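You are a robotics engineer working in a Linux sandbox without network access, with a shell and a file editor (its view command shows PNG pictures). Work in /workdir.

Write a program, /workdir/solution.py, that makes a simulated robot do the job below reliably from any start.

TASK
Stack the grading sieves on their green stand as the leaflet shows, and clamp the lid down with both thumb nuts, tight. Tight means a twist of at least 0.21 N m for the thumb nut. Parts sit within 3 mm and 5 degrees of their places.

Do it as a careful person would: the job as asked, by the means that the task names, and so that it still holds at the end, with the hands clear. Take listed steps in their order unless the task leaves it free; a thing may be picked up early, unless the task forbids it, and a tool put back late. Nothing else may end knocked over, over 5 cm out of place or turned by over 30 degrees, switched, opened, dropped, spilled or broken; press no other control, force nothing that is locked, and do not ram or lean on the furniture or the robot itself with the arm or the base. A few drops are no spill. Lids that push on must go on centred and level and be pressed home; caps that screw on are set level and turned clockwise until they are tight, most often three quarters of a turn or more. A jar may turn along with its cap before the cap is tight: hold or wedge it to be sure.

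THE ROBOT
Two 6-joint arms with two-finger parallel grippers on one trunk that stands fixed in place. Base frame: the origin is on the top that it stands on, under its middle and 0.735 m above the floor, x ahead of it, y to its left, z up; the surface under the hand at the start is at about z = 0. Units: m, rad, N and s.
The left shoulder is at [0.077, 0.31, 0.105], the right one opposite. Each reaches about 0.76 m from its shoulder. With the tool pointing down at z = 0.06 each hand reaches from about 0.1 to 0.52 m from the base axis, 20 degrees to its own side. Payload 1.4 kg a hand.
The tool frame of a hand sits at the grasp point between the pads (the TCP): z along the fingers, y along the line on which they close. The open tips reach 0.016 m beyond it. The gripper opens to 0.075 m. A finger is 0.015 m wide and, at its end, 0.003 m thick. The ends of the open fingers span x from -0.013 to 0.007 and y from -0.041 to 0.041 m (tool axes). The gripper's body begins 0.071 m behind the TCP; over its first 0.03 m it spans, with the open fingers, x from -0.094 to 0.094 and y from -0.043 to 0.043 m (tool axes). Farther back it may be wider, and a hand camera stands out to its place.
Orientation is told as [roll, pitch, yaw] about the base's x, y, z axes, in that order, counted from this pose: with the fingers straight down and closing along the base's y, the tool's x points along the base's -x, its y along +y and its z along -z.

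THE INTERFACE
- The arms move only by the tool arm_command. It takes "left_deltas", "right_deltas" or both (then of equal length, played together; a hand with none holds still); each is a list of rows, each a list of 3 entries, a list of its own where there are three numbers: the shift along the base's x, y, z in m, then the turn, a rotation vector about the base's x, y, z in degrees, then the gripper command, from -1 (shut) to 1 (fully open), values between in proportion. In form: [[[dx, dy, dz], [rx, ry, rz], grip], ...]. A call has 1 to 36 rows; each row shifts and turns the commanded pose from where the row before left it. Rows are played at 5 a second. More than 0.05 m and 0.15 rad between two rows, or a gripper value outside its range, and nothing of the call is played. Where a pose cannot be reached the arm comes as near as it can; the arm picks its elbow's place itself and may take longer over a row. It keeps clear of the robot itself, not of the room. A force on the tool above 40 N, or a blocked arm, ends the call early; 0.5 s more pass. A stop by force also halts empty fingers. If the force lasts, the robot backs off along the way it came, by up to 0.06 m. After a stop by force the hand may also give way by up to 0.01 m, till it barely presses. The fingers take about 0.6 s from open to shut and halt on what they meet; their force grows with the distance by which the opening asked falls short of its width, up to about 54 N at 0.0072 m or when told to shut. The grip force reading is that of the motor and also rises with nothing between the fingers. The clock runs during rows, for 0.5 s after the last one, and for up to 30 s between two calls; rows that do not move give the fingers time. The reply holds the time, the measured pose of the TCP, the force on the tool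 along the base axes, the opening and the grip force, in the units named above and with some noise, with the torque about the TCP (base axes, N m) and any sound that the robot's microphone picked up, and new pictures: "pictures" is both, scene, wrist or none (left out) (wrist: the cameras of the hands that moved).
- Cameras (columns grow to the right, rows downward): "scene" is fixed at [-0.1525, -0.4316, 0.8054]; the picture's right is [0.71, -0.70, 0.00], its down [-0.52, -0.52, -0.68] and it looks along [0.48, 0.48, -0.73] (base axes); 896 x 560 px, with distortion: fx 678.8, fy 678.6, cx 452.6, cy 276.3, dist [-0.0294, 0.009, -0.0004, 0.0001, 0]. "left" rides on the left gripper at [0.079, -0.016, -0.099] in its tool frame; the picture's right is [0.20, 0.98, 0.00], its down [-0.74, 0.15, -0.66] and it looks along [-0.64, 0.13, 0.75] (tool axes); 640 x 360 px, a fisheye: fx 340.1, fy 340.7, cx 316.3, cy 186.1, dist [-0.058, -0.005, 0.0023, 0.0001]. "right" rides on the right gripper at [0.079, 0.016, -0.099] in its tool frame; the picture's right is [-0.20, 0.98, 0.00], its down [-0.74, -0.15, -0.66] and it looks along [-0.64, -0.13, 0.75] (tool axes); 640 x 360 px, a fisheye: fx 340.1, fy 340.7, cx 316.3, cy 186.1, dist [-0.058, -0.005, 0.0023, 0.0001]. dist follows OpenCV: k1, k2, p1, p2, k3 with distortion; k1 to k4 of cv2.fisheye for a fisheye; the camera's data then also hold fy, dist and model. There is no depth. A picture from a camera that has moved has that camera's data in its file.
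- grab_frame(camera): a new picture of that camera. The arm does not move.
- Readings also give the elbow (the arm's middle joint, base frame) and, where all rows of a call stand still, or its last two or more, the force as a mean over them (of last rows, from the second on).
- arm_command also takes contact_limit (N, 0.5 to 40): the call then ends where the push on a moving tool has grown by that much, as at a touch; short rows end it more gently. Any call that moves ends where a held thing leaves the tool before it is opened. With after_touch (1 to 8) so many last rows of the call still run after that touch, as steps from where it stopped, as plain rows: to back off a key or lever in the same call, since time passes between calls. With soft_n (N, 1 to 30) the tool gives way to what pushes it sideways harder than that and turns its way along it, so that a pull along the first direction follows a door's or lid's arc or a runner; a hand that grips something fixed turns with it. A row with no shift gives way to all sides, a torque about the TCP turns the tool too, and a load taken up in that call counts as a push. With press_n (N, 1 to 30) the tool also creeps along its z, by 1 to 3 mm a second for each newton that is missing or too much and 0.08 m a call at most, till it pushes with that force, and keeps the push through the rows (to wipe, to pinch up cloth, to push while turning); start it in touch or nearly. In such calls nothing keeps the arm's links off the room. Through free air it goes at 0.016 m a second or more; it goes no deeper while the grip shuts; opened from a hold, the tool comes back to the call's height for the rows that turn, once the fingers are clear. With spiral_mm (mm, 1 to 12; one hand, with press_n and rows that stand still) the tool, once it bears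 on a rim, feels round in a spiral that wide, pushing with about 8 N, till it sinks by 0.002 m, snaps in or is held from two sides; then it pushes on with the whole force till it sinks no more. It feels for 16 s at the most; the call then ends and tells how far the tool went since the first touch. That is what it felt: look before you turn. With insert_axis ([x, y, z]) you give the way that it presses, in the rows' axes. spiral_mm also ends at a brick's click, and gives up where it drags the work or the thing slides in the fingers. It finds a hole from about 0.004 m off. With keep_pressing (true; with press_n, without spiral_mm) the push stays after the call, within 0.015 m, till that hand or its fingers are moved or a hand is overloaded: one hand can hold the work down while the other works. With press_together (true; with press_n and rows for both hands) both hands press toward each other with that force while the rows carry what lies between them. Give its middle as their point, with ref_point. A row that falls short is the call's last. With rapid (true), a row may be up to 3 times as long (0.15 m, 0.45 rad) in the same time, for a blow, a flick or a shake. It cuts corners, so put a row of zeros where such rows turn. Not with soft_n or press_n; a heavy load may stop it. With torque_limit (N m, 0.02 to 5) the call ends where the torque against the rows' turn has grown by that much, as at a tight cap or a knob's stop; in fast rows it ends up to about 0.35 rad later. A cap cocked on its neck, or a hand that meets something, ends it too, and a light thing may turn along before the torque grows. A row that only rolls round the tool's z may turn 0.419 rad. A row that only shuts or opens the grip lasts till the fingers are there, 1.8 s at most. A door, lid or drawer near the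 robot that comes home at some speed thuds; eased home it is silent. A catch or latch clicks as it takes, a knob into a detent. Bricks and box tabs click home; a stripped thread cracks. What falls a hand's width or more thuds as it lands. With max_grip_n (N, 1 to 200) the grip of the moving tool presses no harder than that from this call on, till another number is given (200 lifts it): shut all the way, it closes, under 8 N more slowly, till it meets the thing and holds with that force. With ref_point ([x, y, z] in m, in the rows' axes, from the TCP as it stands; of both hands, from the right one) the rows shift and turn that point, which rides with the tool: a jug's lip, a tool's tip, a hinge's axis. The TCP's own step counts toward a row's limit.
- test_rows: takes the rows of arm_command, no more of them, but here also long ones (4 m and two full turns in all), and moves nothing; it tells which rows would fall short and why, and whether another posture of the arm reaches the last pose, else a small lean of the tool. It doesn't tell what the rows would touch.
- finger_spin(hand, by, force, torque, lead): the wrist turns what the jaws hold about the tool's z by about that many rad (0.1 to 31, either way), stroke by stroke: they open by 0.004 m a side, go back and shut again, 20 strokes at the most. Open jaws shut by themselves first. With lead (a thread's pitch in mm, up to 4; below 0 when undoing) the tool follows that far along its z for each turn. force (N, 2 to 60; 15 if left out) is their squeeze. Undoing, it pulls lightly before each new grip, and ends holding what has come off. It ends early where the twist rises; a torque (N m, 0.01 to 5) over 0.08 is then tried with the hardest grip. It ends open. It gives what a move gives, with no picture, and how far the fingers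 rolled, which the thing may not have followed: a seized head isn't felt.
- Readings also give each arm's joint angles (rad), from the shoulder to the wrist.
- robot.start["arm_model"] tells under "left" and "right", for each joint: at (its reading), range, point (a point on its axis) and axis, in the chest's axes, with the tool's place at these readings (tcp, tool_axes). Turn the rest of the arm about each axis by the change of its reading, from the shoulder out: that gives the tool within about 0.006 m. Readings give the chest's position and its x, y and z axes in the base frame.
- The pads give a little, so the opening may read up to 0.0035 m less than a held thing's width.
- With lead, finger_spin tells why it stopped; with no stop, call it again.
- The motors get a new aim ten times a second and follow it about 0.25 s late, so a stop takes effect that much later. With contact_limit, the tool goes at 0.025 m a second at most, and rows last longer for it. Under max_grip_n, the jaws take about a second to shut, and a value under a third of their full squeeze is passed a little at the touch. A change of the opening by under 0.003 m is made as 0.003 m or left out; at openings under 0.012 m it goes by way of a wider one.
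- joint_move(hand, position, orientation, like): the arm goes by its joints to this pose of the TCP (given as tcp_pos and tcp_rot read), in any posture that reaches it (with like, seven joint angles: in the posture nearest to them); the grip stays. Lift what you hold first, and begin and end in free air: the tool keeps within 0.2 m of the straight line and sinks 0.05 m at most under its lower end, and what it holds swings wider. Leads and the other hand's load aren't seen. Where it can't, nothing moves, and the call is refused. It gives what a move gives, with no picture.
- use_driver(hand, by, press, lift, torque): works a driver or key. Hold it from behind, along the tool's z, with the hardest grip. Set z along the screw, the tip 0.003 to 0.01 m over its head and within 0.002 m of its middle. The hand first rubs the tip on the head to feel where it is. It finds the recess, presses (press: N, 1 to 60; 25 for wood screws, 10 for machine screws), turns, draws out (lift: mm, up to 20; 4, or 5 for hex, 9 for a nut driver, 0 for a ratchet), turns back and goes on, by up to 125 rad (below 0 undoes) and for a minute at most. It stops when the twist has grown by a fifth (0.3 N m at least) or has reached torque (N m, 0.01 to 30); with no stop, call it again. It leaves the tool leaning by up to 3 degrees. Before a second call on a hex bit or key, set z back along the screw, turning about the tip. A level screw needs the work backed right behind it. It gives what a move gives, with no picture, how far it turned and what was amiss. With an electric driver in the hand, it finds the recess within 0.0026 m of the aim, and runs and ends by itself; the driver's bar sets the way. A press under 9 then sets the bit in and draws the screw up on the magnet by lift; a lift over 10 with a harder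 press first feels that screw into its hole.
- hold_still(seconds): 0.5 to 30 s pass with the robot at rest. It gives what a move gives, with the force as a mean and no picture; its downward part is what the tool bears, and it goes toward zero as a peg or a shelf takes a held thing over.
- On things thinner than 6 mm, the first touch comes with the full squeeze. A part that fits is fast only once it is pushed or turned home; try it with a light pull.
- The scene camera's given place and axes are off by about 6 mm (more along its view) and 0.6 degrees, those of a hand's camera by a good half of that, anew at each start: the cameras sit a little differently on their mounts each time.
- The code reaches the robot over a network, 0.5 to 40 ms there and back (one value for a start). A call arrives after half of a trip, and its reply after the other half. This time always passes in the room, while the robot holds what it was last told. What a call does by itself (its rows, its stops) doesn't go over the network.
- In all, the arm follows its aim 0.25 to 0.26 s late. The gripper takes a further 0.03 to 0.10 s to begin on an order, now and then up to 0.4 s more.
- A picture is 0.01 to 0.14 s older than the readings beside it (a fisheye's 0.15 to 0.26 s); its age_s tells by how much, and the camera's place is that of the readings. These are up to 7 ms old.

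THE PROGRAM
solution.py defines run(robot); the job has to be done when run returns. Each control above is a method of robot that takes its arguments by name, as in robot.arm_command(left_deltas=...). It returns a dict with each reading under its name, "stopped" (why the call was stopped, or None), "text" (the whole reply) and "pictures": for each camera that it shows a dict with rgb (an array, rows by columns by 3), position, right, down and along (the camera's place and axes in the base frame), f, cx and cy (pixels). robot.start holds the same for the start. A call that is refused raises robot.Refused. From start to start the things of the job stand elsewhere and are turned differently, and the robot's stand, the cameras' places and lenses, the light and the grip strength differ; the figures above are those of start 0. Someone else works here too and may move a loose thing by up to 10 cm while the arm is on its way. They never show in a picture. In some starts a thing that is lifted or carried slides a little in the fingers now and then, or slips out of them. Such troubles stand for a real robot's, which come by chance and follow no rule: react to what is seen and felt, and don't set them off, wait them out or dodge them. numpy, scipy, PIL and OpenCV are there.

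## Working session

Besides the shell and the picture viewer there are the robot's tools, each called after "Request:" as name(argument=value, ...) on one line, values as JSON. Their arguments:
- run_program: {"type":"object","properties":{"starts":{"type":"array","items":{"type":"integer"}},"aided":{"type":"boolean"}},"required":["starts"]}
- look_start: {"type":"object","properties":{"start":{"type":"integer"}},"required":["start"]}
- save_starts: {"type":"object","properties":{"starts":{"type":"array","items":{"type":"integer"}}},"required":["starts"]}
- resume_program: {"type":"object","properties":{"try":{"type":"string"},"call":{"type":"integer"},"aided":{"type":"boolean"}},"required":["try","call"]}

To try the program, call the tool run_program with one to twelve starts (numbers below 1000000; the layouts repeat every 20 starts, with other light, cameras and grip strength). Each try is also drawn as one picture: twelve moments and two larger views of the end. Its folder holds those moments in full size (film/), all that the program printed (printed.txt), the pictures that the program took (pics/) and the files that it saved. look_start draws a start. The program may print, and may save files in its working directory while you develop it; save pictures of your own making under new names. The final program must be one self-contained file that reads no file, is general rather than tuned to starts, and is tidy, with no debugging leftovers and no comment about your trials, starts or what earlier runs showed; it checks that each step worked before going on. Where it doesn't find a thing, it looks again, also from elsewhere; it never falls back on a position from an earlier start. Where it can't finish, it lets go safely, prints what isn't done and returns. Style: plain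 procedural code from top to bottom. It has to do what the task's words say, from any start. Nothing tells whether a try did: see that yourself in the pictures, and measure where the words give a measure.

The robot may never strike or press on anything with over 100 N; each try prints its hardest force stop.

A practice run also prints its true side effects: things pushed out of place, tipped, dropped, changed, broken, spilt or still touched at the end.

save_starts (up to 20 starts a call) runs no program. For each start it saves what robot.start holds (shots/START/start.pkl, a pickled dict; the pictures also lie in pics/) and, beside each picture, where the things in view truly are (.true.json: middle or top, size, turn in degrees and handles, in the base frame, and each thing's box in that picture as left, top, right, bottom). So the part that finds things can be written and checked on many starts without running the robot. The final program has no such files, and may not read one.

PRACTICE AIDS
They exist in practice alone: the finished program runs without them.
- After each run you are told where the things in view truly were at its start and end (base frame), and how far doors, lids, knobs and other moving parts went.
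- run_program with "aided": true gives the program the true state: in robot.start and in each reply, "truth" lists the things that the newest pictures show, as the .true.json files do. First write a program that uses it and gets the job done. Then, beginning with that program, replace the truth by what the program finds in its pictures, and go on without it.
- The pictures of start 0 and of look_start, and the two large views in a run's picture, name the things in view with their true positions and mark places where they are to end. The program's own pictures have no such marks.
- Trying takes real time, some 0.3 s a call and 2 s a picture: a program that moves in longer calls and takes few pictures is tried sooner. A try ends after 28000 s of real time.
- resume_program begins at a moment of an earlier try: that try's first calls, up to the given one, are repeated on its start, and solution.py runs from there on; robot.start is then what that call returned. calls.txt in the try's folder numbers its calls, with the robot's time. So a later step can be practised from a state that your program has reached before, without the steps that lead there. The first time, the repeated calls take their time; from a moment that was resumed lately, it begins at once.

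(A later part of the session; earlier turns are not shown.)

```bash
cd /workdir/dev && cat p1_head.py p3_motion.py
```

```text
"""Stacks the herb grader (pan, fine, medium, coarse sieve, lid) and clamps it with both thumb nuts.

The motors' readings are some degrees and millimetres off the hands' true poses. Every wrist picture is therefore
fitted with a model of the work place, and what that reveals is used to correct the next moves.
Units are m, rad, N and s unless a name or text says degrees. A pose is a pair (position, rotation matrix).
"""
from itertools import groupby, product

import cv2
import numpy as np
from scipy.linalg import block_diag
from scipy.ndimage import gaussian_filter1d, maximum_filter, maximum_filter1d
from scipy.spatial.transform import Rotation

UP = np.array([0.0, 0.0, 1.0])
DOWN_POSE = np.diag([-1.0, 1.0, -1.0])
SIDE = {"left": 1.0, "right": -1.0}
Q_LOW = np.array([-2.58, -1.536, 0.45, -1.536, -1.536, -2.059])
Q_HIGH = np.array([2.58, 2.059, 3.054, 1.536, 1.536, 2.059])

# Sizes of the parts; heights are above the table.
BOARD_HALF, BOARD_TOP, STAND_AHEAD = (0.15, 0.3995), 0.009, 0.04
PLATE_HALF, PLATE_LOW, PLATE_TOP, PLATE_ROUND = (0.0612, 0.0888), 0.012, 0.0262, 0.002
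SEAT_INNER, SEAT_OUTER, SEAT_FLOOR, SEAT_TOP = 0.0474, 0.0539, 0.027, 0.033
ROD_OFFSET, ROD_RADIUS, THREAD_RADIUS, ROD_TOP = 0.0701, 0.0038, 0.0038, 0.1935
RIM_RADIUS, WALL_RADIUS, MOUTH_RADIUS, SIEVE_HEIGHT, SIEVE_PITCH = 0.0504, 0.049, 0.0471, 0.042, 0.034
SHOULDER, BAND_LOW, BAND_HIGH, BEAD_LOW, BEAD = 0.0077, 0.014, 0.0365, 0.0408, 0.0018
LID_DISC, BAR_LOW, BAR_TOP, KNOB_TOP, KNOB_ROUND = 0.0106, 0.0107, 0.0167, 0.0404, 0.002
DISC_RADIUS, BAR_HALF, HOLE_RADIUS, KNOB_RADIUS = 0.0503, (0.0828, 0.0106), 0.0049, 0.0127
NUT_RADIUS, NUT_HEIGHT, HUB_RADIUS, HUB_HEIGHT, BORE_RADIUS = 0.0144, 0.0177, 0.0081, 0.0067, 0.0039
LEAFLET_HALF, LEAFLET_TOP, LEAFLET_LEAN = 0.21, 0.265, 0.095
ORDER = ("pan", "fine", "medium", "coarse")
ROUND_PARTS = ORDER + ("round part",)
NUTS = ("first nut", "second nut")
TWIST = 0.34  # N m, beyond the joints' friction
THREAD_START, PITCH, NUT_MIDDLE = 0.187, 0.00125, (HUB_HEIGHT + NUT_HEIGHT) / 2

state = {}
world = {}
chance = np.random.default_rng(0)


class Mishap(Exception):
    """Something that went wrong in a step."""


# ---------------------------------------------------------------- geometry and the arm

def unit(v):
    return v / (np.linalg.norm(v, axis=-1, keepdims=True) + 1e-12)


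def rot(v):
    return cv2.Rodrigues(np.asarray(v, float).reshape(3, 1))[0]


def rotvec(R):
    return Rotation.from_matrix(R).as_rotvec()


def rx(a):
    c, s = np.cos(a), np.sin(a)
    return np.array([[1, 0, 0], [0, c, -s], [0, s, c]])


def ry(a):
    c, s = np.cos(a), np.sin(a)
    return np.array([[c, 0, s], [0, 1, 0], [-s, 0, c]])


def rz(a):
    c, s = np.cos(a), np.sin(a)
    return np.array([[c, -s, 0], [s, c, 0], [0, 0, 1]])


def at_height(p, z):
    return np.array([p[0], p[1], z])


def compose(a, b):
    return a[0] + a[1] @ b[0], a[1] @ b[1]


def invert(a):
    return -a[1].T @ a[0], a[1].T


def shifted(pose, v):
    return pose[0] + v, pose[1]


def nudged(pose, x):
    """The pose shifted by x[:3] and turned about its own origin by x[3:6]."""
    return pose[0] + x[:3], rot(x[3:6]) @ pose[1]


def difference(a, b):
    """The nudge that takes pose b to pose a."""
    return np.r_[a[0] - b[0], rotvec(a[1] @ b[1].T)]


def tilt_of(R):
    """Degrees between a part's axis and the vertical."""
    return np.degrees(np.arccos(np.clip(R[2, 2], -1, 1)))


def yaw_of(R):
    return np.degrees(np.arctan2(R[1, 0], R[0, 0]))


def turn_onto(a, b):
    """The shortest rotation from one direction to another."""
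    return rot(unit(np.cross(a, b)) * np.arccos(np.clip(a @ b, -1, 1)))


def tool_rot(yaw, lean=0.0, roll=0.0):
    """Tool axes for degrees of yaw, of lean about the closing line (fingertips ahead) and of roll to the side."""
    return rz(np.radians(yaw)) @ ry(-np.radians(lean)) @ rx(np.radians(roll)) @ DOWN_POSE


def other_hand(hand):
    return "right" if hand == "left" else "left"


def arm_foot(hand):
    return np.array([0.06, 0.3 * SIDE[hand], 0.0])


def bearing(hand, p):
    """Degrees at which the point lies as seen from the arm's foot."""
    d = p[:2] - arm_foot(hand)[:2]
    return np.degrees(np.arctan2(d[1], d[0]))


def arm_chain(hand, q):
    """A point on each joint's axis, the axes, and the tool's pose."""
    R = rz(q[0])
    across = R[:, 1]
    shoulder = arm_foot(hand) + R @ [0.02, 0, 0.105]
    R = R @ ry(q[1])
    elbow = shoulder + R @ [0, 0, 0.264]
    R = R @ ry(q[2] - np.pi / 2)
    bend = elbow + R @ [0.245, 0, 0.06]
    R = R @ ry(q[3] - np.pi / 2)
    wrist = bend + R @ [0, 0, -0.074]
    R2 = R @ rx(q[4]) @ rz(q[5])
    points = np.array([arm_foot(hand), shoulder, elbow, bend, wrist, wrist])
    axes = np.array([UP, across, across, across, R[:, 0], R2[:, 2]])
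    return points, axes, (wrist + R2 @ [-0.044, 0, -0.1663], R2 @ DOWN_POSE)


def tool_pose(hand, q):
    return arm_chain(hand, q)[2]


def joints_for(hand, pose):
    """Joint angles for the pose; they may lie outside the joints' ranges."""
    p, R = pose
    wrist = p - R @ [0.044, 0, 0.1663] - arm_foot(hand)
    q0 = np.arctan2(wrist[1], wrist[0])
    M = rz(-q0) @ R @ DOWN_POSE
    pitch = np.arctan2(M[0, 2], M[2, 2])
    r = np.hypot(wrist[0], wrist[1]) + 0.074 * np.sin(pitch) - 0.02
    h = wrist[2] + 0.074 * np.cos(pitch) - 0.105
    upper, fore = 0.264, np.hypot(0.245, 0.06)
    c = (r * r + h * h - upper ** 2 - fore ** 2) / (2 * upper * fore)
    bend = np.arccos(np.clip(c, -1, 1))
    q1 = np.arctan2(r, h) - np.arctan2(fore * np.sin(bend), upper + fore * np.cos(bend))
    q2 = bend + np.arctan2(0.06, 0.245) - 2 * max(c - 1, 0)
    return np.array([q0, q1, q2, pitch + np.pi - q1 - q2, -np.arcsin(np.clip(M[1, 2], -1, 1)),
                     np.arctan2(M[1, 0], M[1, 1])])


def read_pose(hand):
    a = state["reading"][hand + "_tcp_rot"]
    return np.array(state["reading"][hand + "_tcp_pos"], float), rz(a[2]) @ ry(a[1]) @ rx(a[0]) @ DOWN_POSE


def opening(hand):
    return max(state["reading"][hand + "_opening"], 0.0)


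# ---------------------------------------------------------------- how far a hand is off its readings

def error_basis(hand, pose):
    """Joint angles, and how errors in the joints, the tool and the base would show at this read pose."""
    q = joints_for(hand, pose)
    points, axes, _ = arm_chain(hand, np.clip(q, Q_LOW, Q_HIGH))
    joints = np.vstack([np.cross(axes, pose[0] - points).T, axes.T])
    tool = np.kron(np.diag([0.004, 0.05]), pose[1])
    base = np.diag([0.008, 0.008, 0.003, 0.008, 0.008, 0.012])
    return q, joints, np.hstack([joints * 0.012, tool, base]), state["looks"]


def error_kernel(a, b):
    dq = a[0] - b[0]
    K = a[2] @ b[2].T + (a[1] * (0.012 ** 2 * np.exp(-0.5 * (dq / 0.7) ** 2))) @ b[1].T
    local = np.exp(-0.5 * (dq @ dq) / 0.4 ** 2) + 0.4 * np.exp(-abs(a[3] - b[3]) / 3.0)
    return K + np.diag([0.0012 ** 2] * 3 + [0.004 ** 2] * 3) * local


def note_error(hand, basis, L, y):
    """Adds what a picture told of the hand's error e, in the form y = L e + noise of size one."""
    seen = state["errors"][hand] = state["errors"][hand][-23:] + [(basis, L, y)]
    K = np.block([[La @ error_kernel(a, b) @ Lb.T for b, Lb, _ in seen] for a, La, _ in seen])
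    inverse = np.linalg.inv(K + np.eye(len(K)))
    state["solved"][hand] = inverse, inverse @ np.concatenate([s[2] for s in seen])
    state["offset"][hand] = compose(invert(true_pose(hand)), read_pose(hand))


def hand_error(hand, pose):
    """Mean and covariance of the nudge from this read pose to the true one (a Gaussian process)."""
    a = error_basis(hand, pose)
    if not state["errors"][hand]:
        return np.zeros(6), error_kernel(a, a)
    inverse, weights = state["solved"][hand]
    k = np.hstack([error_kernel(a, b) @ L.T for b, L, _ in state["errors"][hand]])
    return k @ weights, error_kernel(a, a) - k @ inverse @ k.T


def true_pose(hand):
    pose = read_pose(hand)
    return nudged(pose, hand_error(hand, pose)[0])


def as_read(hand, pose):
    """What the motors read when the tool truly has this pose."""
    guess = pose
    for _ in range(2):
        guess = nudged(pose, -hand_error(hand, guess)[0])
    return guess


# ---------------------------------------------------------------- clearance

def hand_balls(hand, gap, held):
    """Balls (x, y, z, radius in the tool's frame) that fill the gripper, its camera and what it holds."""
    finger = np.array([[4, 2, 12, 3], [2, 3, 4, 5], [-6, 2, 2, 4], [2, 4, -8, 6], [-14, 3, -9, 5], [0, 7, -22, 8],
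                       [-13, 6, -22, 8], [-27, 4, -22, 7], [-2, 11, -38, 10], [-20, 10, -38, 10], [-40, 7, -38, 9],
                       [-4, 13, -55, 12], [-29, 13, -55, 12], [-54, 12, -54, 13], [-74, 12, -63, 14],
                       [-85, 12, -74, 13]]) * 1e-3
    finger = finger + [0, gap / 2, 0, 0]
    side = -SIDE[hand]
    body = [[x, y, -76, 13] for x in (-82, -56, -30, -4) for y in (-32, -11, 11, 32)]
    body += [[-44, 0, z, 32] for z in (-105, -135, -166)] + [[-80, 0, -105, 20]]
    body += [[86, 17 * side, -107, 20], [62, 13 * side, -112, 10], [42, 10 * side, -116, 10],
             [22, 7 * side, -120, 10], [2, 4 * side, -124, 10]]
    balls = [finger, finger * [1, -1, 1, 1], np.array(body) * 1e-3]
    if held:
        own = thing_balls(held[0])
        balls.append(np.c_[held[1][0] + own[:, :3] @ held[1][1].T, own[:, 3]])
    return np.vstack(balls)


def thing_balls(name):
    a = np.linspace(0, 2 * np.pi, 20, endpoint=False)
    ring = np.c_[np.cos(a), np.sin(a), 0 * a, 0 * a]
    if name in ORDER:
        return np.vstack([ring * (RIM_RADIUS - 0.008) + [0, 0, z, 0.008] for z in (0.008, 0.021, 0.034)])
    if name == "lid":
        bar = [[x * k, 0, 0.014, 0.011] for x in (0.058, 0.073) for k in (1, -1)]
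        return np.vstack([ring * (RIM_RADIUS - 0.006) + [0, 0, 0.006, 0.006], bar, [[0, 0, 0.029, 0.014]]])
    return ring[::2] * 0.008 + [0, 0, 0.01, 0.008]


def arm_balls(hand, q):
    points, axes, _ = arm_chain(hand, q)
    forearm = np.linspace(points[2] + 0.03 * UP, points[3], 6)
    upper = np.linspace(points[1], points[2], 6)
    motor = points[4] + np.outer([0.01, 0.05], axes[4])
    return np.c_[np.vstack([forearm, upper, motor]), [0.045] * 12 + [0.038] * 2]


def body_gap(hand, q):
    """The room between the wrist and the first joint's axis, and between the gripper and its own arm."""
    points, _, pose = arm_chain(hand, q)
    outward = (points[4] - points[0]) @ rz(q[0])[:, 0] - 0.07
    if q[2] < 1.9:
        return outward
    column, upper = points[0] + np.outer([0.03, 0.11], UP), np.linspace(points[1], points[2], 9)[1:6]
    body = np.c_[np.vstack([column, upper]), [0.08, 0.064] + [0.036] * 5]
    own = placed(state["gripper"][hand], pose)
    apart = (np.linalg.norm(own[:, None, :3] - body[:, :3], axis=2) - body[:, 3]).min(1)
    foot = box_gap(own[:, :3], (points[0], np.eye(3)), (0.046, 0.11), 0.06)
    return min(outward, (np.minimum(apart, foot) - own[:, 3]).min())


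def arm_room(hand, pose):
    """The arm's room at a read pose, in rad or the like: to its joints' ends, its full stretch and its own body."""
    q = joints_for(hand, pose)
    room = min((q - Q_LOW).min(), (Q_HIGH - q).min(), 0.55 * (q[2] - 0.24) ** 2 - 0.03)
    return room if room < 0 else min(room, 0.06 + 9 * body_gap(hand, q))


def cylinder_gap(P, centre, radius, top):
    side, above = np.hypot(P[:, 0] - centre[0], P[:, 1] - centre[1]) - radius, P[:, 2] - top
    return np.hypot(np.maximum(side, 0), np.maximum(above, 0)) + np.minimum(np.maximum(side, above), 0)


def box_gap(P, pose, half, top):
    local = (P - pose[0]) @ pose[1]
    d = np.c_[np.abs(local[:, :2]) - half, local[:, 2] - top]
    return np.linalg.norm(np.maximum(d, 0), axis=1) + np.minimum(d.max(1), 0)


def leaflet_gap(P):
    block = compose(world["leaflet"], (LEAFLET_SLOPE[:, 0] * 0.1, LEAFLET_SLOPE))
    return box_gap(P, block, (0.1, LEAFLET_HALF), np.hypot(LEAFLET_LEAN, LEAFLET_TOP))


def gaps(balls, skip=()):
    """How far each ball is from the nearest thing in the room, leaving out those named."""
    P = balls[:, :3]
    found = [P[:, 2], np.hypot(P[:, 0], P[:, 1]) - 0.07, leaflet_gap(P), box_gap(P, world["board"], BOARD_HALF, BOARD_TOP),
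             box_gap(P, world["stand"], PLATE_HALF, SEAT_TOP)]
    found += [cylinder_gap(P, rod_foot(k), ROD_RADIUS, ROD_TOP) for k in (1, -1) if k not in skip]
    for name, pose in world["things"].items():
        if name in skip:
            continue
        if name in ORDER:
            found.append(cylinder_gap(P, pose[0], RIM_RADIUS, pose[0][2] + SIEVE_HEIGHT))
        elif name == "lid":
            found += [cylinder_gap(P, pose[0], RIM_RADIUS, pose[0][2] + LID_DISC), box_gap(P, pose, BAR_HALF, BAR_TOP),
                      cylinder_gap(P, pose[0], KNOB_RADIUS, pose[0][2] + KNOB_TOP)]
        else:
            found.append(np.linalg.norm(P - pose[0] - pose[1][:, 2] * 0.011, axis=1) - 0.016)
    return np.min(found, 0) - balls[:, 3]


def placed(balls, pose):
    return np.c_[pose[0] + balls[:, :3] @ pose[1].T, balls[:, 3]]


def clearance(hand, poses, gap, held=None):
    """For each true pose of the tool, how far the arm and its load stay from everything, also from things not yet found."""
    own = hand_balls(hand, gap, held)
    balls = np.array([np.vstack([placed(own, pose), arm_balls(hand, joints_for(hand, pose))]) for pose in poses])
    room = gaps(balls.reshape(-1, 4)).reshape(len(poses), -1).min(1)
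    room = np.minimum(room, (balls[:, :len(own), 2] - own[:, 3]).min(1) - 0.04)
    other = other_hand(hand)
    rest = np.vstack([placed(hand_balls(other, 0.075, state["held"][other])[10::4], read_pose(other)),
                      arm_balls(other, joints_for(other, read_pose(other)))])
    apart = np.linalg.norm(balls[:, ::3, None, :3] - rest[:, :3], axis=3) - balls[:, ::3, None, 3] - rest[:, 3]
    return np.minimum(room, apart.min((1, 2)) - 0.02)


# ---------------------------------------------------------------- moving

def call(name, **arguments):
    try:
        reply = getattr(state["robot"], name)(**arguments)
    except state["robot"].Refused as refusal:
        raise Mishap(f"the robot refused {name}: {refusal}") from None
    state["reading"].update({key: value for key, value in reply.items() if key.startswith(("left_", "right_"))})
    return reply


def come_to_rest(hand):
    for _ in range(6):
        before = read_pose(hand)
        call("hold_still", seconds=0.5)
        moved = difference(read_pose(hand), before)
        if np.linalg.norm(moved[:3]) < 0.0006 and np.linalg.norm(moved[3:]) < 0.003:
            return


def still_picture(hand):
    """A wrist picture that fits the readings, although it is older than they are."""
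    come_to_rest(hand)
    return call("grab_frame", camera=hand)["pictures"][hand]


def play(hand, steps, rest=0, rapid=False):
    """Sends rows, then so many still rows. A step is a read pose to go to, or a gap for the fingers."""
    rows = []
    for step in list(steps) + [None] * rest:
        pose = step if isinstance(step, tuple) else state["aim"][hand]
        if np.isscalar(step):
            state["grip"][hand] = float(np.clip(step / 0.0375 - 1, -1, 1))
        move = difference(pose, state["aim"][hand])
        parts = int(max(np.linalg.norm(move[:3]) / 0.045, np.linalg.norm(move[3:]) / (0.42 if rapid else 0.14))) + 1
        rows += [[(move[:3] / parts).tolist(), np.degrees(move[3:] / parts).tolist(), state["grip"][hand]]] * parts
        state["aim"][hand] = pose
    for i in range(0, len(rows), 36):
        reply = call("arm_command", **{hand + "_deltas": rows[i:i + 36]}, rapid=rapid)
        if reply["stopped"] or "out of reach" in reply["text"]:
            miss, state["aim"][hand] = difference(state["aim"][hand], read_pose(hand)), read_pose(hand)
            if reply["stopped"] or i + 36 < len(rows) or np.linalg.norm(miss[:3]) > 0.02:
                raise Mishap(f"the {hand} arm did not get there ({reply['stopped'] or 'out of reach'})")


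def eased(n):
    """So many shares of a way, closer together at its ends."""
    t = np.arange(1, n + 1) / n
    return t - 0.4 * np.sin(2 * np.pi * t) / (2 * np.pi)


def straight(a, b, step=0.012, turn=0.07):
    d = difference(b, a)
    n = int(max(np.linalg.norm(d[:3]) / step, np.linalg.norm(d[3:]) / turn)) + 1
    return [nudged(a, d * (i + 1) / n) for i in range(n)]


def slide(hand, pose, step=0.012):
    """Moves in a straight line to a true pose."""
    play(hand, straight(state["aim"][hand], as_read(hand, pose), step))


def settle(hand, pose, within=0.0008, tries=8):
    """Corrects what friction leaves of the way to a true pose. Returns the distance that remains."""
    goal = as_read(hand, pose)
    for i in range(tries + 1):
        miss = difference(goal, read_pose(hand))
        if i == tries or (np.linalg.norm(miss[:3]) < within and np.linalg.norm(miss[3:]) < 8 * within):
            return np.linalg.norm(miss[:3])
        aim = nudged(state["aim"][hand], 0.8 * miss)
        lead = difference(aim, goal)
        lead *= min(1, 0.012 / (np.linalg.norm(lead[:3]) + 1e-9), 0.05 / (np.linalg.norm(lead[3:]) + 1e-9))
        play(hand, [nudged(goal, lead)], rest=1)


def joint_path(hand, corners, step=0.03, turn=0.11):
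    """Read poses along straight lines in joint space, slower at the corners."""
    poses = []
    for a, b in zip(corners, corners[1:]):
        fine = [tool_pose(hand, a + (b - a) * t) for t in np.linspace(0, 1, 5)]
        moves = np.array([difference(p, q) for p, q in zip(fine, fine[1:])])
        shift, angle = np.linalg.norm(moves.reshape(-1, 2, 3), axis=2).max(0)
        n = int(4.8 * max(shift / step, angle / turn)) + 1
        poses += [tool_pose(hand, a + (b - a) * s) for s in eased(n)]
    return poses


def find_route(hand, start, goal, gap):
    """Corners of a way in joint space that keeps clear of everything, or None."""
    held = state["held"][hand]
    ends = [tool_pose(hand, q) for q in (start, goal)]
    errors = [hand_error(hand, pose)[0] for pose in ends]
    error = np.mean([np.r_[e[:3], pose[1].T @ e[3:]] for e, pose in zip(errors, ends)], 0)

    def room(qs):
        poses = [tool_pose(hand, q) for q in qs]
        found = clearance(hand, [(p + error[:3], R @ rot(error[3:])) for p, R in poses], gap, held)
        return poses, np.minimum(found, [body_gap(hand, q) + 0.016 for q in qs])

    end_room = room([start, goal])[1]

    def passable(a, b):
        n = int(np.abs((b - a) * [1, 1, 1, 0.6, 0.5, 0.4]).sum() / 0.04) + 2
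        poses, found = room([a + (b - a) * t for t in np.linspace(0, 1, n)])
        near_ends = [[r - 0.003 + 0.15 * np.linalg.norm(p - end[0]) for p, _ in poses] for r, end in zip(end_room, ends)]
        return (found >= np.minimum(np.min(near_ends, 0), 0.022)).all()

    if passable(start, goal):
        return [start, goal]
    reached = [[[start]], [[goal]]]
    for i in range(500):
        mine, theirs = reached[i % 2], reached[1 - i % 2]
        way = mine[0] if i < 60 or chance.random() < 0.4 else mine[chance.integers(len(mine))]
        q = way[-1] + (theirs[0][0] - way[-1]) * chance.random() * chance.choice([0, 0.5, 1])
        q += chance.normal(size=6) * [0.1, 0.1, 0.1, 0.15, 0.08, 0.15]
        q += np.array([0, -0.45, 0, 0.1, 0, 0]) * chance.random()
        q[2] -= 0.4 * chance.random()
        q = np.clip(q, Q_LOW + 0.03, Q_HIGH - 0.03)
        if room([q])[1][0] < 0.022 or not passable(way[-1], q):
            continue
        mine.append(way + [q])
        for other in [theirs[0]] + sorted(theirs[1:], key=lambda w: np.abs(w[-1] - q).sum())[:2]:
            if passable(q, other[-1]):
                route = mine[-1] + other[::-1]
                return route[::-1] if i % 2 else route
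    return None


def travel(hand, pose, gap=None):
    """Goes round all obstacles to a true pose."""
    start = np.clip(joints_for(hand, state["aim"][hand]), Q_LOW, Q_HIGH)
    goal = np.clip(joints_for(hand, as_read(hand, pose)), Q_LOW + 0.005, Q_HIGH - 0.005)
    route = arm_room(hand, as_read(hand, pose)) > -0.05 and find_route(hand, start, goal, max(opening(hand), gap or 0))
    if not route:
        raise Mishap(f"the {hand} arm has no free way to {np.round(pose[0], 3)}")
    play(hand, [gap] * (gap is not None) + joint_path(hand, route))


def parking_joints(hand):
    return np.array([0.9 * SIDE[hand], -0.45, 1.75, 1.3, 0, 0])


def park(hand):
    """Takes an arm out of the other's way."""
    if np.abs(joints_for(hand, state["aim"][hand]) - parking_joints(hand)).max() > 0.2:
        travel(hand, tool_pose(hand, parking_joints(hand)))


def rise(hand):
    """Lifts the hand straight up over all things and parks it, for which nothing needs to be known."""
    p, R = state["aim"][hand]
    across = rz(np.radians(bearing(hand, p)))[:, 1]
    heights = np.linspace(p[2], max(p[2], 0.26), 7)
    play(hand, [(at_height(p, z), rot(-across * 4.4 * max(z - max(p[2], 0.13), 0)) @ R) for z in heights])
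    play(hand, joint_path(hand, [joints_for(hand, state["aim"][hand]), parking_joints(hand)]))


def begin(robot):
    state.update(robot=robot, reading=dict(robot.start), looks=0, errors={hand: [] for hand in SIDE}, solved={},
                 held={hand: None for hand in SIDE}, grip={hand: 1.0 for hand in SIDE}, mount={},
                 offset={hand: (np.zeros(3), np.eye(3)) for hand in SIDE}, hints={}, trust={}, sweeps={}, mishaps=0)
    state["aim"] = {hand: read_pose(hand) for hand in SIDE}
    state["gripper"] = {hand: hand_balls(hand, 0.075, None) for hand in SIDE}
    world.clear()
    world.update(things={}, stack=[], rods={})
```

```bash
cd /workdir/dev && cat p4_survey.py p5_plan.py
```

```text
# ---------------------------------------------------------------- finding things in a picture
# A view is a picture whose camera pose is known: {"cam", "eye", "mask"}.

CELL = 0.002
TABLE = np.dstack(np.mgrid[0.0:0.8:CELL, -0.7:0.8:CELL])
BAND_COLOURS = {"pan": (-0.15, 0.05), "fine": (-1.0, 0.4), "medium": (0.7, -0.08), "coarse": (0.6, -0.65)}


def from_above(view, z):
    """The picture's features as a map of the level at height z, and where that map is valid."""
    pixels = project(view["cam"], view["eye"], np.dstack([TABLE, np.full(TABLE.shape[:2], z)]))
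    return sample(view["cam"]["features"], pixels), sample(view["mask"], pixels, 1) == 0


def around(reach):
    """Offsets of the cells of a map filter, as complex numbers."""
    steps = np.arange(-int(reach / CELL), int(reach / CELL) + 1) * CELL
    return steps[:, None] + 1j * steps[None, :]


def mean_over(image, shape):
    return cv2.filter2D(image.astype(np.float32), -1, (shape / np.abs(shape).sum()).astype(np.float32))


def best_cells(score, least, count, apart):
    cells = np.argwhere((score > least) & (score == maximum_filter(score, int(2 * apart / CELL))))
    return sorted(map(tuple, cells), key=lambda cell: -score[cell])[:count]


def fixture_at(xy, yaw):
    stand = np.array([xy[0], xy[1], 0.0]), rz(yaw)
    return {"stand": stand, "board": shifted(stand, -STAND_AHEAD * stand[1][:, 0])}


def find_fixture(cam):
    """Finds the board with the green stand in a scene picture, and with it the camera's exact pose."""
    view = {"cam": cam, "eye": cam["pose"], "mask": lens_mask(cam)}
    features, valid = from_above(view, PLATE_TOP - 0.004)
    wooden = np.where(valid, features @ OFF_GREEN, 0)
    scores, yaws = [], np.radians(np.arange(-80, 91, 10))
    for yaw in yaws:
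        local = around(0.14) * np.exp(-1j * yaw)
        beyond = np.array([s * part - half for part, half in zip((local.real, local.imag), PLATE_HALF) for s in (1, -1)])
        margins = [mean_over(wooden, (np.abs(side - 0.016) < 0.01) & (side == beyond.max(0))) for side in beyond]
        scores.append(np.sort(margins, 0)[:2].mean(0) - mean_over(wooden, beyond.max(0) < -0.004))
    cov, fits = np.diag([0.005 ** 2] * 3 + [0.008 ** 2] * 3 + [0.008 ** 2] * 2 + [0.06 ** 2]), []

    def model(x):
        eye, poses = nudged(cam["pose"], x), fixture_at(x[6:8], x[8])
        edges = {**stand_edges(eye[0], poses["stand"]), "board": board_edges(eye[0], poses["board"])}
        return eye, edges, solids_of("stand", poses["stand"])

    for cell in best_cells(np.max(scores, 0), 0.1, 3, 0.06):
        mean = np.r_[np.zeros(6), TABLE[cell], yaws[np.argmax([score[cell] for score in scores])]]
        fits += [fit_edges(cam, model, mean, cov, view["mask"], spread=cov * scale) for scale in (1, 2)]
    fit = max(fits, key=lambda fit: agreement(fit, fit["seen"])[0], default=None)
    if not fit or agreement(fit, ["plate", "seat"])[1] < 0.55 or agreement(fit, ["board"])[1] < 0.3:
        return False
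    world.update(fixture_at(fit["x"][6:8], fit["x"][8]))
    state["scene"] = nudged(cam["pose"], fit["x"])
    return True


def scene_view(picture):
    cam = camera(picture)
    return {"cam": cam, "eye": state["scene"], "mask": lens_mask(cam)}


def fit_thing(view, name, pose, spreads):
    """Fits one thing to a view. Returns how well it agrees (0 to 1), the points in view, and its pose."""
    loose, others = np.flatnonzero(spreads), all_solids(but=name)

    def pose_at(x):
        return nudged_thing(name, pose, np.eye(6)[:, loose] @ x)

    def model(x):
        return view["eye"], edges_of(view["eye"][0], name, pose_at(x)), solids_of(name, pose_at(x)) + others

    fit = fit_edges(view["cam"], model, np.zeros(len(loose)), np.diag(np.square(spreads)[loose]), view["mask"])
    return fit["quality"], fit["seen"][name][0], pose_at(fit["x"])


def find_leaflet(view):
    """Finds the leaflet, which stands behind the board."""
    poses = [shifted(world["board"], world["board"][1] @ [BOARD_HALF[0] + 0.03, y, 0]) for y in np.arange(-0.33, 0.34, 0.03)]
    fits = [fit_thing(view, "leaflet", pose, [0.012, 0.015, 0, 0, 0, 0.03]) for pose in poses]
    world["leaflet"] = max(fits, key=lambda fit: fit[0] * fit[1])[2]


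def ground_at(p):
    """The height of the surface under a point."""
    if box_gap(at_height(p, 0)[None], world["stand"], PLATE_HALF, 1)[0] < 0:
        return PLATE_TOP
    return BOARD_TOP * (box_gap(at_height(p, 0)[None], world["board"], BOARD_HALF, 1)[0] < 0)


def vacant(p, radius):
    """Whether a thing of this radius could lie here beside those that are known."""
    beside = [np.linalg.norm((middle_of(pose) - p)[:2]) - (NUT_RADIUS + 0.004 if name in NUTS else RIM_RADIUS)
              for name, pose in world["things"].items() if name not in world["rods"].values()]
    return min(beside + [leaflet_gap(at_height(p, 0.005)[None])[0]]) > radius - 0.01


def wood_colour(view):
    on_board = np.c_[chance.uniform(-1, 1, (600, 2)) * BOARD_HALF, np.full(600, BOARD_TOP)]
    pixels = project(view["cam"], view["eye"], world["board"][0] + on_board @ world["board"][1].T)
    found = sample(view["cam"]["features"], pixels)[sample(view["mask"], pixels, 1) == 0]
    wooden = found[(found[:, 0] > 0.2) & (found[:, 1] > -0.4)]
    return np.median(wooden, 0) if len(wooden) > 20 else np.array([0.45, -0.15, 4.6])


def band_name(view, pose):
    """Which of the round parts this is, by the colour of its side; None if the view does not show that clearly."""
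    arc = in_sight(view["eye"][0], pose, RIM_RADIUS)[0][0], 0.9
    heights = np.linspace(BAND_LOW + 0.003, BAND_HIGH - 0.003, 5)
    pixels = project(view["cam"], view["eye"], [ring_edge(pose, z, RIM_RADIUS, 21, ANY, arc)[:, :3] for z in heights])
    visible = (sample(view["mask"], pixels, 1) == 0).all(0)
    if visible.sum() < 8 or np.linalg.norm(pixels[0] - pixels[-1], axis=1).mean() < 3.5:
        return None
    colours = (sample(view["cam"]["features"], pixels)[:, visible] - wood_colour(view))[..., :2].reshape(-1, 1, 2)
    nearest = np.linalg.norm(colours - [BAND_COLOURS[name] for name in ORDER], axis=2).argmin(1)
    votes = np.bincount(nearest, minlength=len(ORDER)) / len(colours)
    if votes[0] > 0.85:
        return "pan"
    return ORDER[1 + votes[1:].argmax()] if votes[1:].max() > 0.45 else None


def ring_places(view, height, radius):
    """Where a ring of this radius lies at this height above the board, the likeliest place first."""
    features, valid = from_above(view, BOARD_TOP + height)
    slope = np.gradient(features, axis=0) + 1j * np.gradient(features, axis=1)
    grain = (slope ** 2).sum(2)
    grain *= cv2.erode(valid.astype(np.uint8), np.ones((3, 3))) / (np.abs(grain) + 0.04 ** 2)
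    offsets = around(radius + 0.01)
    ring = np.exp(-0.5 * ((np.abs(offsets) - radius) / 0.002) ** 2) * unit(offsets[..., None])[..., 0] ** 2
    score = (mean_over(grain.real, ring.real) + mean_over(grain.imag, ring.imag)) * 2 / np.pi
    places = [TABLE[cell] for cell in best_cells(score, 0.15, 10, 0.02)]
    return [at_height(p, ground_at(p)) for p in places]


def register(name, pose, quality, points):
    """Notes a find, unless a surer one has its name or its place."""
    trust = quality * np.sqrt(points)
    rivals = [other for other, at in world["things"].items()
              if other == name or (other not in NUTS and np.linalg.norm((at[0] - pose[0]) * [1, 1, 3]) < 1.6 * RIM_RADIUS)]
    if all(other not in world["stack"] and state["trust"][other] < trust for other in rivals):
        for other in rivals:
            del world["things"][other]
        world["things"][name], state["trust"][name] = pose, trust


def find_sieves(view):
    for p in ring_places(view, SIEVE_HEIGHT - 0.001, RIM_RADIUS - 0.001) + [next_seat()[0]]:
        pose = fit_thing(view, "round part", (p, np.eye(3)), [0.003, 0.003, 0, 0, 0, 0])[2]
        name = band_name(view, pose)
        if name and name not in world["stack"]:
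            quality, points, pose = fit_thing(view, name, pose, [0.002, 0.002, 0, 0, 0, 0])
            if quality > 0.3: note("sieve", name, quality, points, pose)
            if quality > (0.6 if name == "pan" else 0.5) and points > 50:
                register(name, pose, quality, points)


def find_lid(view):
    places = sorted(ring_places(view, LID_DISC, DISC_RADIUS), key=lambda p: not vacant(p, RIM_RADIUS))[:3]
    places += [next_seat()[0]] * (len(world["stack"]) == len(ORDER))
    fits = [fit_thing(view, "lid", (p, rz(yaw)), [0.003, 0.003, 0, 0, 0, 0.15])
            for p in places for yaw in np.arange(0, 3.1, 0.35)]
    quality, points, pose = max((fit for fit in fits if fit[1] > 40), key=lambda fit: fit[0], default=(0, 0, None))
    note("lid", "lid", quality, points, pose)
    if quality > 0.62:
        register("lid", pose, quality, points)


def middle_of(nut):
    return nut[0] + nut[1][:, 2] * NUT_MIDDLE


def resting_nut(middle, R, ground):
    """The pose of a nut with these axes that touches the ground and has the middle of its head over that point."""
    rims = (0, HUB_RADIUS), (HUB_HEIGHT, NUT_RADIUS), (NUT_HEIGHT, NUT_RADIUS)
    lowest = min(height * R[2, 2] - radius * np.hypot(R[0, 2], R[1, 2]) for height, radius in rims)
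    return at_height(middle - R[:, 2] * NUT_MIDDLE, ground - lowest), R


def bore_darkness(view, nut):
    """How much darker than the face around it the picture is where this nut has its bore, from 0 to 1."""
    face = face_in_sight(view["eye"][0], nut)
    rings = [ring_edge(nut, face, radius, 16, ANY)[:, :3] for radius in (0.002, 0.0063)]
    inner, outer = (np.median(sample(view["cam"]["features"], project(view["cam"], view["eye"], P))[:, 2]) for P in rings)
    return np.clip((outer - inner) / 0.6, 0, 1)


def fit_nut(view, name, point):
    """Fits a nut seen toward that point in all ways that it can lie: on its hub or head, tipped over, or on its rim."""
    axes = [np.eye(3), rx(np.pi)] + [rz(k * np.pi / 5) @ ry(tilt) for tilt in (0.88, np.pi / 2) for k in range(10)]
    eye, fits = view["eye"][0], []

    def merit(fit):
        return (fit[0] + 0.15 * bore_darkness(view, fit[2]) + 0.04 * (tilt_of(fit[2][1]) < 15)) * np.sqrt(fit[1])

    for tried, spread in ((axes[::3], 0.006), (axes, 0.003)):
        for ground in (0, BOARD_TOP, PLATE_TOP):
            middle = eye + (point - eye) * (ground + NUT_MIDDLE - eye[2]) / (point[2] - eye[2])
            if any(ground_at(middle + 0.01 * rz(a)[0]) == ground for a in np.arange(4) * np.pi / 2):
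                poses = [resting_nut(middle, R, ground) for R in tried]
                fits += [fit_thing(view, name, pose, [spread, spread, 0.001, 0.12, 0.12, 0]) for pose in poses]
        fit = max(fits, key=merit, default=(0, 0, (point, np.eye(3))))
        if fit[0] < 0.3:
            break
        point = middle_of(fit[2])
    return fit


def find_nuts(view):
    """Nuts are small spots that are yellower than all around them."""
    features, valid = from_above(view, 0.02)
    features = features - wood_colour(view)
    yellow = np.clip(features[..., 0] + features[..., 1] - np.abs(features[..., 1]), -0.05, 0.6) * valid
    offsets = np.abs(around(0.05))
    score = mean_over(yellow, offsets < 0.012) - 2 * np.maximum(mean_over(yellow, np.abs(offsets - 0.04) < 0.01), 0)
    eye, spots = view["eye"][0], [at_height(TABLE[cell], 0.02) for cell in best_cells(score, 0.12, 40, 0.018)]
    spots = [p for p in spots if not hidden(eye, p[None], all_solids())[0] and vacant(p, NUT_RADIUS)][:5]

    def off_hint(name, point):
        return np.inf if name in world["things"] else np.linalg.norm(state["hints"].get(name, UP) - point)

    for point in sorted(spots, key=lambda p: min(off_hint(name, p) for name in NUTS) > 0.05):
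        name = min(NUTS, key=lambda name: off_hint(name, point))
        known = [middle_of(world["things"][nut]) for nut in NUTS if nut in world["things"]]
        in_line = any(np.linalg.norm(np.cross(p - eye, unit(point - eye))) < NUT_RADIUS for p in known)
        if name not in world["things"] and not in_line:
            quality, points, pose = fit_nut(view, name, point)
            note("nut", round(tilt_of(pose[1])), quality, points, pose)
            if quality > 0.55 and points > 20 and vacant(middle_of(pose), NUT_RADIUS):
                world["things"][name] = pose


def survey(view):
    """Adds the things that the view shows to those that are known. Nuts wait till the yellow sieve is told from them."""
    if any(name not in world["things"] for name in ORDER):
        find_sieves(view)
    if "lid" not in world["things"]:
        find_lid(view)
    if "medium" in world["things"] and any(name not in world["things"] for name in NUTS):
        find_nuts(view)


# ---------------------------------------------------------------- choosing grips and views
# A plan is a dict: its rating, the hand, the grip (the tool's pose in the thing's frame) and the tool's axes at the goal.

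FEASIBLE, NUT_LEAN, TOPPLE = 0.35, 34, 108
OPEN = {"lid": 0.05, **{name: 0.036 for name in ORDER}, **{name: 0.046 for name in NUTS}}
WIDTH = {"lid": (0.021, 0.028), **{name: (0.0015, 0.007) for name in ORDER}, **{name: (0.0245, 0.032) for name in NUTS}}


def rating(hand, poses, gap, skip=()):
    """How well these true poses suit: about 1 with ample room in the joints and around the arm."""
    room = min(arm_room(hand, compose(pose, state["offset"][hand])) for pose in poses)
    if room < 0.06:
        return room
    own = hand_balls(hand, gap, None)
    balls = np.array([np.vstack([placed(own, pose), arm_balls(hand, joints_for(hand, pose))]) for pose in poses])
    wanted = np.minimum(0.003 + 0.17 * np.linalg.norm(balls[0, :, :3] - poses[0][0], axis=1), 0.03)
    leeway = (gaps(balls.reshape(-1, 4), skip).reshape(len(poses), -1) / wanted).min()
    variety = 0.04 * min(state["mishaps"], 3) * chance.normal()
    return min(room / 0.2, leeway, 1) * (1 + variety) + 0.1 * min(room, 0.6) + 0.05 * min(leeway, 2)


def best(plans):
    return max(plans, key=lambda plan: plan["rating"], default={"rating": -1})


def grip_on(name, yaw, lean, side=1):
    """The tool's pose in a thing's frame: round a sieve's wall (the sieve on that side), the lid's knob or a nut's head."""
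    R = tool_rot(yaw, lean)
    if name in ORDER:
        return UP * (SIEVE_HEIGHT - 0.004) + R @ [0.0025, -side * WALL_RADIUS, 0], R
    if name == "lid":
        return UP * (KNOB_TOP - 0.005) + R @ [0.002, 0, 0], R
    return UP * (NUT_MIDDLE - 0.0013 - 0.0028 * R[2, 2]) - R @ [0.002, 0, 0.009], R


def pick_rating(hand, name, pose, grip):
    tool = compose(pose, grip)
    return rating(hand, [tool, shifted(tool, UP * 0.06)], OPEN[name], [name])


def way_in(pose):
    """From a place on the stand back to where the way in between the rods begins."""
    return [pose] + [shifted(pose, world["stand"][1] @ [-x, 0, 0.034]) for x in (0, 0.035, 0.07, 0.105)]


def next_seat():
    """The pose of the next part of the stack; the lid's is turned so that its holes meet the rods."""
    stand, count = world["stand"], len(world["stack"])
    if count == len(ORDER):
        return at_height(stand[0], SEAT_FLOOR + count * SIEVE_PITCH), stand[1] @ rz(np.pi / 2)
    below = world["things"][world["stack"][-1]] if count else stand
    return at_height((stand[0] + below[0]) / 2, SEAT_FLOOR + count * SIEVE_PITCH), np.eye(3)


def plan_sieve(name, pose):
    plans, yaws = [], range(-180, 180, 10)
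    for hand, side, (lean, liking) in product(SIDE, (1, -1), ((30, 0.0), (38, -0.15), (20, -0.05), (10, -0.2))):
        grips = [grip_on(name, yaw, lean, side) for yaw in yaws]
        picks = [pick_rating(hand, name, pose, grip) for grip in grips]
        if max(picks) > FEASIBLE:
            puts = [rating(hand, way_in(compose(next_seat(), grip)), 0.02, [name]) for grip in grips]
            plans.append({"rating": min(max(picks), max(puts)) + liking, "hand": hand,
                          "grip": grips[np.argmax(picks)], "axes": grips[np.argmax(puts)][1]})
    return best(plans)


def plan_lid(name, pose):
    plans, seat = [], next_seat()
    for hand, yaw, (lean, liking) in product(SIDE, range(-180, 1, 10), ((30, 0.0), (38, -0.1), (23, -0.05))):
        goal = compose(seat, grip_on(name, yaw, lean))
        put = rating(hand, way_in(goal)[:4], 0.045, [name])
        for grip in (grip_on(name, yaw, lean), grip_on(name, yaw + 180, lean)) if put > FEASIBLE else ():
            score = min(put, pick_rating(hand, name, pose, grip)) + liking - abs(yaw + 90) / 600
            plans.append({"rating": score, "hand": hand, "grip": grip, "axes": goal[1]})
    return best(plans)


def on_rod(k, z):
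    return at_height(rod_foot(k), z), np.eye(3)


def stroke_range(hand, k, lean=NUT_LEAN):
    """The yaws at which a hand can begin and end a clockwise stroke at rod k, and one at which it can come from above."""
    skip = [k] + [name for name in NUTS if world["rods"].get(-k) != name]

    def suits(yaw, height):
        return rating(hand, [compose(on_rod(k, THREAD_START + height), grip_on(NUTS[0], yaw, lean))], OPEN[NUTS[0]], skip)

    yaws = bearing(hand, rod_foot(k)) + np.arange(60, -61, -5)
    span = max((list(row) for good, row in groupby(yaws, key=lambda yaw: suits(yaw, 0) > 0.5) if good), key=len, default=[])
    entries = [yaw for yaw in span[2:] if suits(yaw, 0.03) > 0.4]
    return (span[0], span[-1], entries[min(1, len(entries) - 1)]) if entries else (0, 0, 0)


def plan_nut(name, pose):
    plans, k = [], next(k for k in (-1, 1) if k not in world["rods"])
    for hand, (lean, liking) in product(SIDE, ((NUT_LEAN, 0.0), (26, -0.1), (40, -0.15))):
        _, last, entry = stroke_range(hand, k, lean)
        for yaw in range(-180, 180, 10) if entry - last >= 30 else ():
            grip = grip_on(name, yaw, lean)
            plans.append({"rating": pick_rating(hand, name, pose, grip) + liking, "hand": hand, "grip": grip,
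                          "axes": tool_rot(entry, lean), "rod": k, "last": last + 5})
    return best(plans)


def plan_for(name, pose):
    return (plan_sieve if name in ORDER else plan_lid if name == "lid" else plan_nut)(name, pose)


def lying(name, p, R):
    """The pose of a thing with these axes that touches the board at this place."""
    if name in NUTS:
        return resting_nut(p, R, BOARD_TOP)
    return at_height(p, BOARD_TOP + RIM_RADIUS * np.hypot(R[0, 2], R[1, 2])), R


def free_spots(name):
    """Places on the board with room for this thing, those in the middle of the arms' reach first."""
    room = 0.09 if name == "lid" else 0.06 if name in ORDER else 0.04
    spots = [world["board"][0] + world["board"][1] @ [x, y, 0]
             for x, y in product(np.arange(-0.09, 0.091, 0.03), np.arange(-0.34, 0.341, 0.04))]
    others = [(pose[0], 0.02 if other in NUTS else 0.085 if other == "lid" else RIM_RADIUS)
              for other, pose in world["things"].items() if other != name]
    spots = [p for p in spots if box_gap(p[None], world["stand"], PLATE_HALF, 1)[0] > room
             and all(np.linalg.norm((p - q)[:2]) > room + size for q, size in others)]
    return sorted(spots, key=lambda p: np.linalg.norm(p - [0.28, 0.25 * (name in NUTS), 0]))


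def plan_put_down(hand, name, grip, spots):
    """How a hand with this grip can lay the thing down as upright as may be: a plan with the thing's pose.

    A nut that leans by more than TOPPLE degrees falls on its head; such a plan is rated below zero.
    """
    plans, axis = [], grip[1].T @ UP
    for spot, yaw, lean in product(spots, range(-120, 121, 30), (None, 41, 35, -25, -35) if name in NUTS else (None,)):
        R = tool_rot(bearing(hand, spot) + yaw, lean or 0)
        R = turn_onto(R @ axis, UP) @ R if lean is None else R
        pose = lying(name, spot, R @ grip[1].T)
        score, tilt = pick_rating(hand, name, pose, grip), tilt_of(pose[1])
        if score > FEASIBLE:
            plans.append({"rating": min(score, 0.9) - tilt / 400 - (tilt > TOPPLE), "pose": pose})
    return best(plans)


def plan_relay(name, pose):
    """A way to take a thing that no hand can bring to its place at once, and lay it where or how it is easier to take."""
    plans, spots, least = [], free_spots(name)[:8], FEASIBLE - 0.03 * min(state["mishaps"], 6)
    leans, sides = range(-170, 181, 10) if name in NUTS else (-10, 10, 30), (1, -1) if name in ORDER else (1,)
    for hand, lean, side in product(SIDE, leans, sides):
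        grips = [grip_on(name, yaw, lean, side) for yaw in range(-180, 180, 15)]
        take = best({"rating": pick_rating(hand, name, pose, grip), "hand": hand, "grip": grip} for grip in grips)
        put = plan_put_down(hand, name, take["grip"], spots) if take["rating"] > least else {"rating": -1}
        if put["rating"] > 0:
            plans.append({**take, "rating": put["rating"] + 0.5 * min(take["rating"], 0.7), "pose": put["pose"]})
    return best(plans)


def plan_view(point, distance):
    """A hand and a pose from which its camera has a free view of the point."""
    plans, patch = [], point + np.array([[0, 0.02, 0], [0, -0.02, 0], [0.02, 0, 0], [-0.02, 0, 0]])
    solids = [solid for name, pose in world["things"].items() if name in world["stack"] for solid in solids_of(name, pose)]
    for hand, yaw, lean in product(SIDE, range(-90, 91, 15), (-10, 5, 20, 35)):
        place, axes = state["mount"][hand]
        R = tool_rot(bearing(hand, point) + yaw, lean)
        eye = point - R @ unit(axes[:, 2] - 0.25 * axes[:, 1]) * distance
        pose = eye - R @ place, R
        room = arm_room(hand, compose(pose, state["offset"][hand]))
        if room > 0.08 and not hidden(eye, patch, solids).any():
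            leeway = gaps(np.vstack([placed(state["gripper"][hand], pose), arm_balls(hand, joints_for(hand, pose))])).min()
            variety = 0.03 * min(state["mishaps"], 4) * chance.normal()
            score = min(room / 0.2, leeway / 0.035, 1) - abs(yaw) / 500 - abs(lean - 20) / 200 + variety
            plans.append({"rating": score - np.linalg.norm(point - arm_foot(hand)) / 2, "hand": hand, "pose": pose})
    return best(plans)
```

```bash
cd /workdir/dev && cat xdrop.py b.sh final.py; cat ol.py; ls ../runs | tail -30
```

```text
_pick = pick
DROPS = [0]
def pick(name, plan):
    _pick(name, plan)
    if name not in NUTS or 'rod' not in plan or DROPS[0] >= 4: return
    hand = plan['hand']; rng = np.random.default_rng(int(state['t'] * 100)); held = state['held'][hand]
    for i in range(3000):
        spot = free_spots(name)[rng.integers(25)]
        big = DROPS[0] % 2 == 0
        R = tool_rot(bearing(hand, spot) + rng.uniform(-120, 120), rng.uniform(-110, -70) if big else rng.uniform(-40, 45), rng.uniform(-20, 20))
        pose = at_height(spot, rng.uniform(0.06, 0.14)), R
        own = placed(hand_balls(hand, 0.05, held), pose)
        if arm_room(hand, as_read(hand, pose)) > 0.1 and gaps(np.vstack([own, arm_balls(hand, joints_for(hand, pose))])).min() > 0.02: break
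    travel(hand, pose); come_to_rest(hand)
    at = held_pose(hand); play(hand, [0.05], rest=8); DROPS[0] += 1; state['mishaps'] = 0
    builtins.print('drop from', np.round(at[0], 2), 'tilt %.0f' % tilt_of(at[1]))
    raise Mishap('dropped')
_plan_relay = plan_relay
def plan_relay(name, pose):
    p = _plan_relay(name, pose)
    builtins.print(f"  {name[:3]} at {np.round(pose[0][:2], 2)} tilt {tilt_of(pose[1]):.0f} ->", '%.0f' % tilt_of(p['pose'][1]) if p['rating'] > 0 else 'none')
    return p
_print = print
def print(*a, **k):
    if 'dropped' not in str(a[0]): _print(*a, **k)
def run_down(k, room): raise SystemError('end of test')
#!/bin/bash
cd /workdir/dev; ./mk.sh p1_head.py p2_vision.py p3_motion.py p4_survey.py p5_plan.py p6_task.py dbg.py "$@"
import re, ast, collections
src = ''.join(open(f'/workdir/dev/{f}.py').read() for f in 'p1_head p2_vision p3_motion p4_survey p5_plan p6_task'.split())
src = ''.join(l for l in src.splitlines(True) if not re.match(r'\s*(if quality > 0.3: )?note\(', l))
for old, new in [('def look(hand, free=None, picture=None):', 'def look(hand, free=None):'),
                 ('camera(picture or still_picture(hand))', 'camera(still_picture(hand))'),
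                 (', model=model)', ')')]:
    assert src.count(old) == 1, old
    src = src.replace(old, new)
open('/workdir/solution.py', 'w').write(src)
tree = ast.parse(src)
loads = collections.Counter(n.id for n in ast.walk(tree) if isinstance(n, ast.Name) and isinstance(n.ctx, ast.Load))
top = []
for n in tree.body:
    if isinstance(n, (ast.FunctionDef, ast.ClassDef)): top.append(n.name)
    elif isinstance(n, ast.Assign): top += [m.id for t in n.targets for m in ast.walk(t) if isinstance(m, ast.Name)]
    elif isinstance(n, (ast.Import, ast.ImportFrom)): top += [(a.asname or a.name) for a in n.names]
print('unused top:', [t for t in top if not loads[t]], 'twice:', [t for t, c in collections.Counter(top).items() if c > 1])
import builtins
known = set(top) | set(dir(builtins))
for f in tree.body:
    if isinstance(f, ast.FunctionDef):
        st = {n.id for n in ast.walk(f) if isinstance(n, ast.Name) and isinstance(n.ctx, ast.Store)} | {n.arg for n in ast.walk(f) if isinstance(n, ast.arg)} | {n.name for n in ast.walk(f) if isinstance(n, (ast.FunctionDef, ast.ExceptHandler)) and n is not f and n.name}
        ld = {n.id for n in ast.walk(f) if isinstance(n, ast.Name) and isinstance(n.ctx, ast.Load)}
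        if st - ld - {'_'}: print('unused in', f.name, st - ld - {'_'})
        if ld - st - known: print('undefined in', f.name, ld - st - known)
        if st & set(top): print('shadows in', f.name, st & set(top))
print(len(src.splitlines()), 'lines, longest', max(map(len, src.splitlines())), 'over 130:', sum(len(l) > 130 for l in src.splitlines()))
import sys,json,glob,os
for f in ('p1_head','p2_vision','p3_motion'): exec(open(f'/workdir/dev/{f}.py').read())
for f in ('p4_survey','p5_plan','p6_task'):
    if os.path.exists(f'/workdir/dev/{f}.py'): exec(open(f'/workdir/dev/{f}.py').read())
raw_look=look
exec(open('/workdir/dev/dbg.py').read().split('#RUNTIME')[0])
from mont import mont
def loadpic(f):
    p=json.load(open(f[:-4]+'.json')); p['rgb']=cv2.imread(f)[...,::-1].copy(); return p
def loadlog(d):
    L=pickle.load(open(d+'/log.pkl','rb'))
    fs=sorted([f for f in glob.glob(d+'/pics/*.png') if 'scene' not in f and '/000_' not in f],key=lambda f:int(os.path.basename(f).split('_')[0]))
    for e,f in zip(L,fs[-len(L):]): e['pic']['rgb']=cv2.imread(f)[...,::-1].copy(); e['file']=f
    return L
def restore(e):
    s,r,w=copy.deepcopy(e['snap']);state.clear();state.update(s);state['reading']=r;world.clear();world.update(w)
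def rundir(n): return glob.glob(f'/workdir/runs/{int(n):03d}_*')[0]
027_start325
027_start326
027_start327
027_start328
027_start329
027_start330
027_start331
027_start332
027_start333
027_start337
028_start332
029_start405
029_start406
029_start407
029_start408
029_start409
029_start410
029_start411
029_start412
029_start413
029_start414
029_start415
029_start417
030_start409
031_start402
031_start403
031_start407
031_start410
031_start415
031_start418
```

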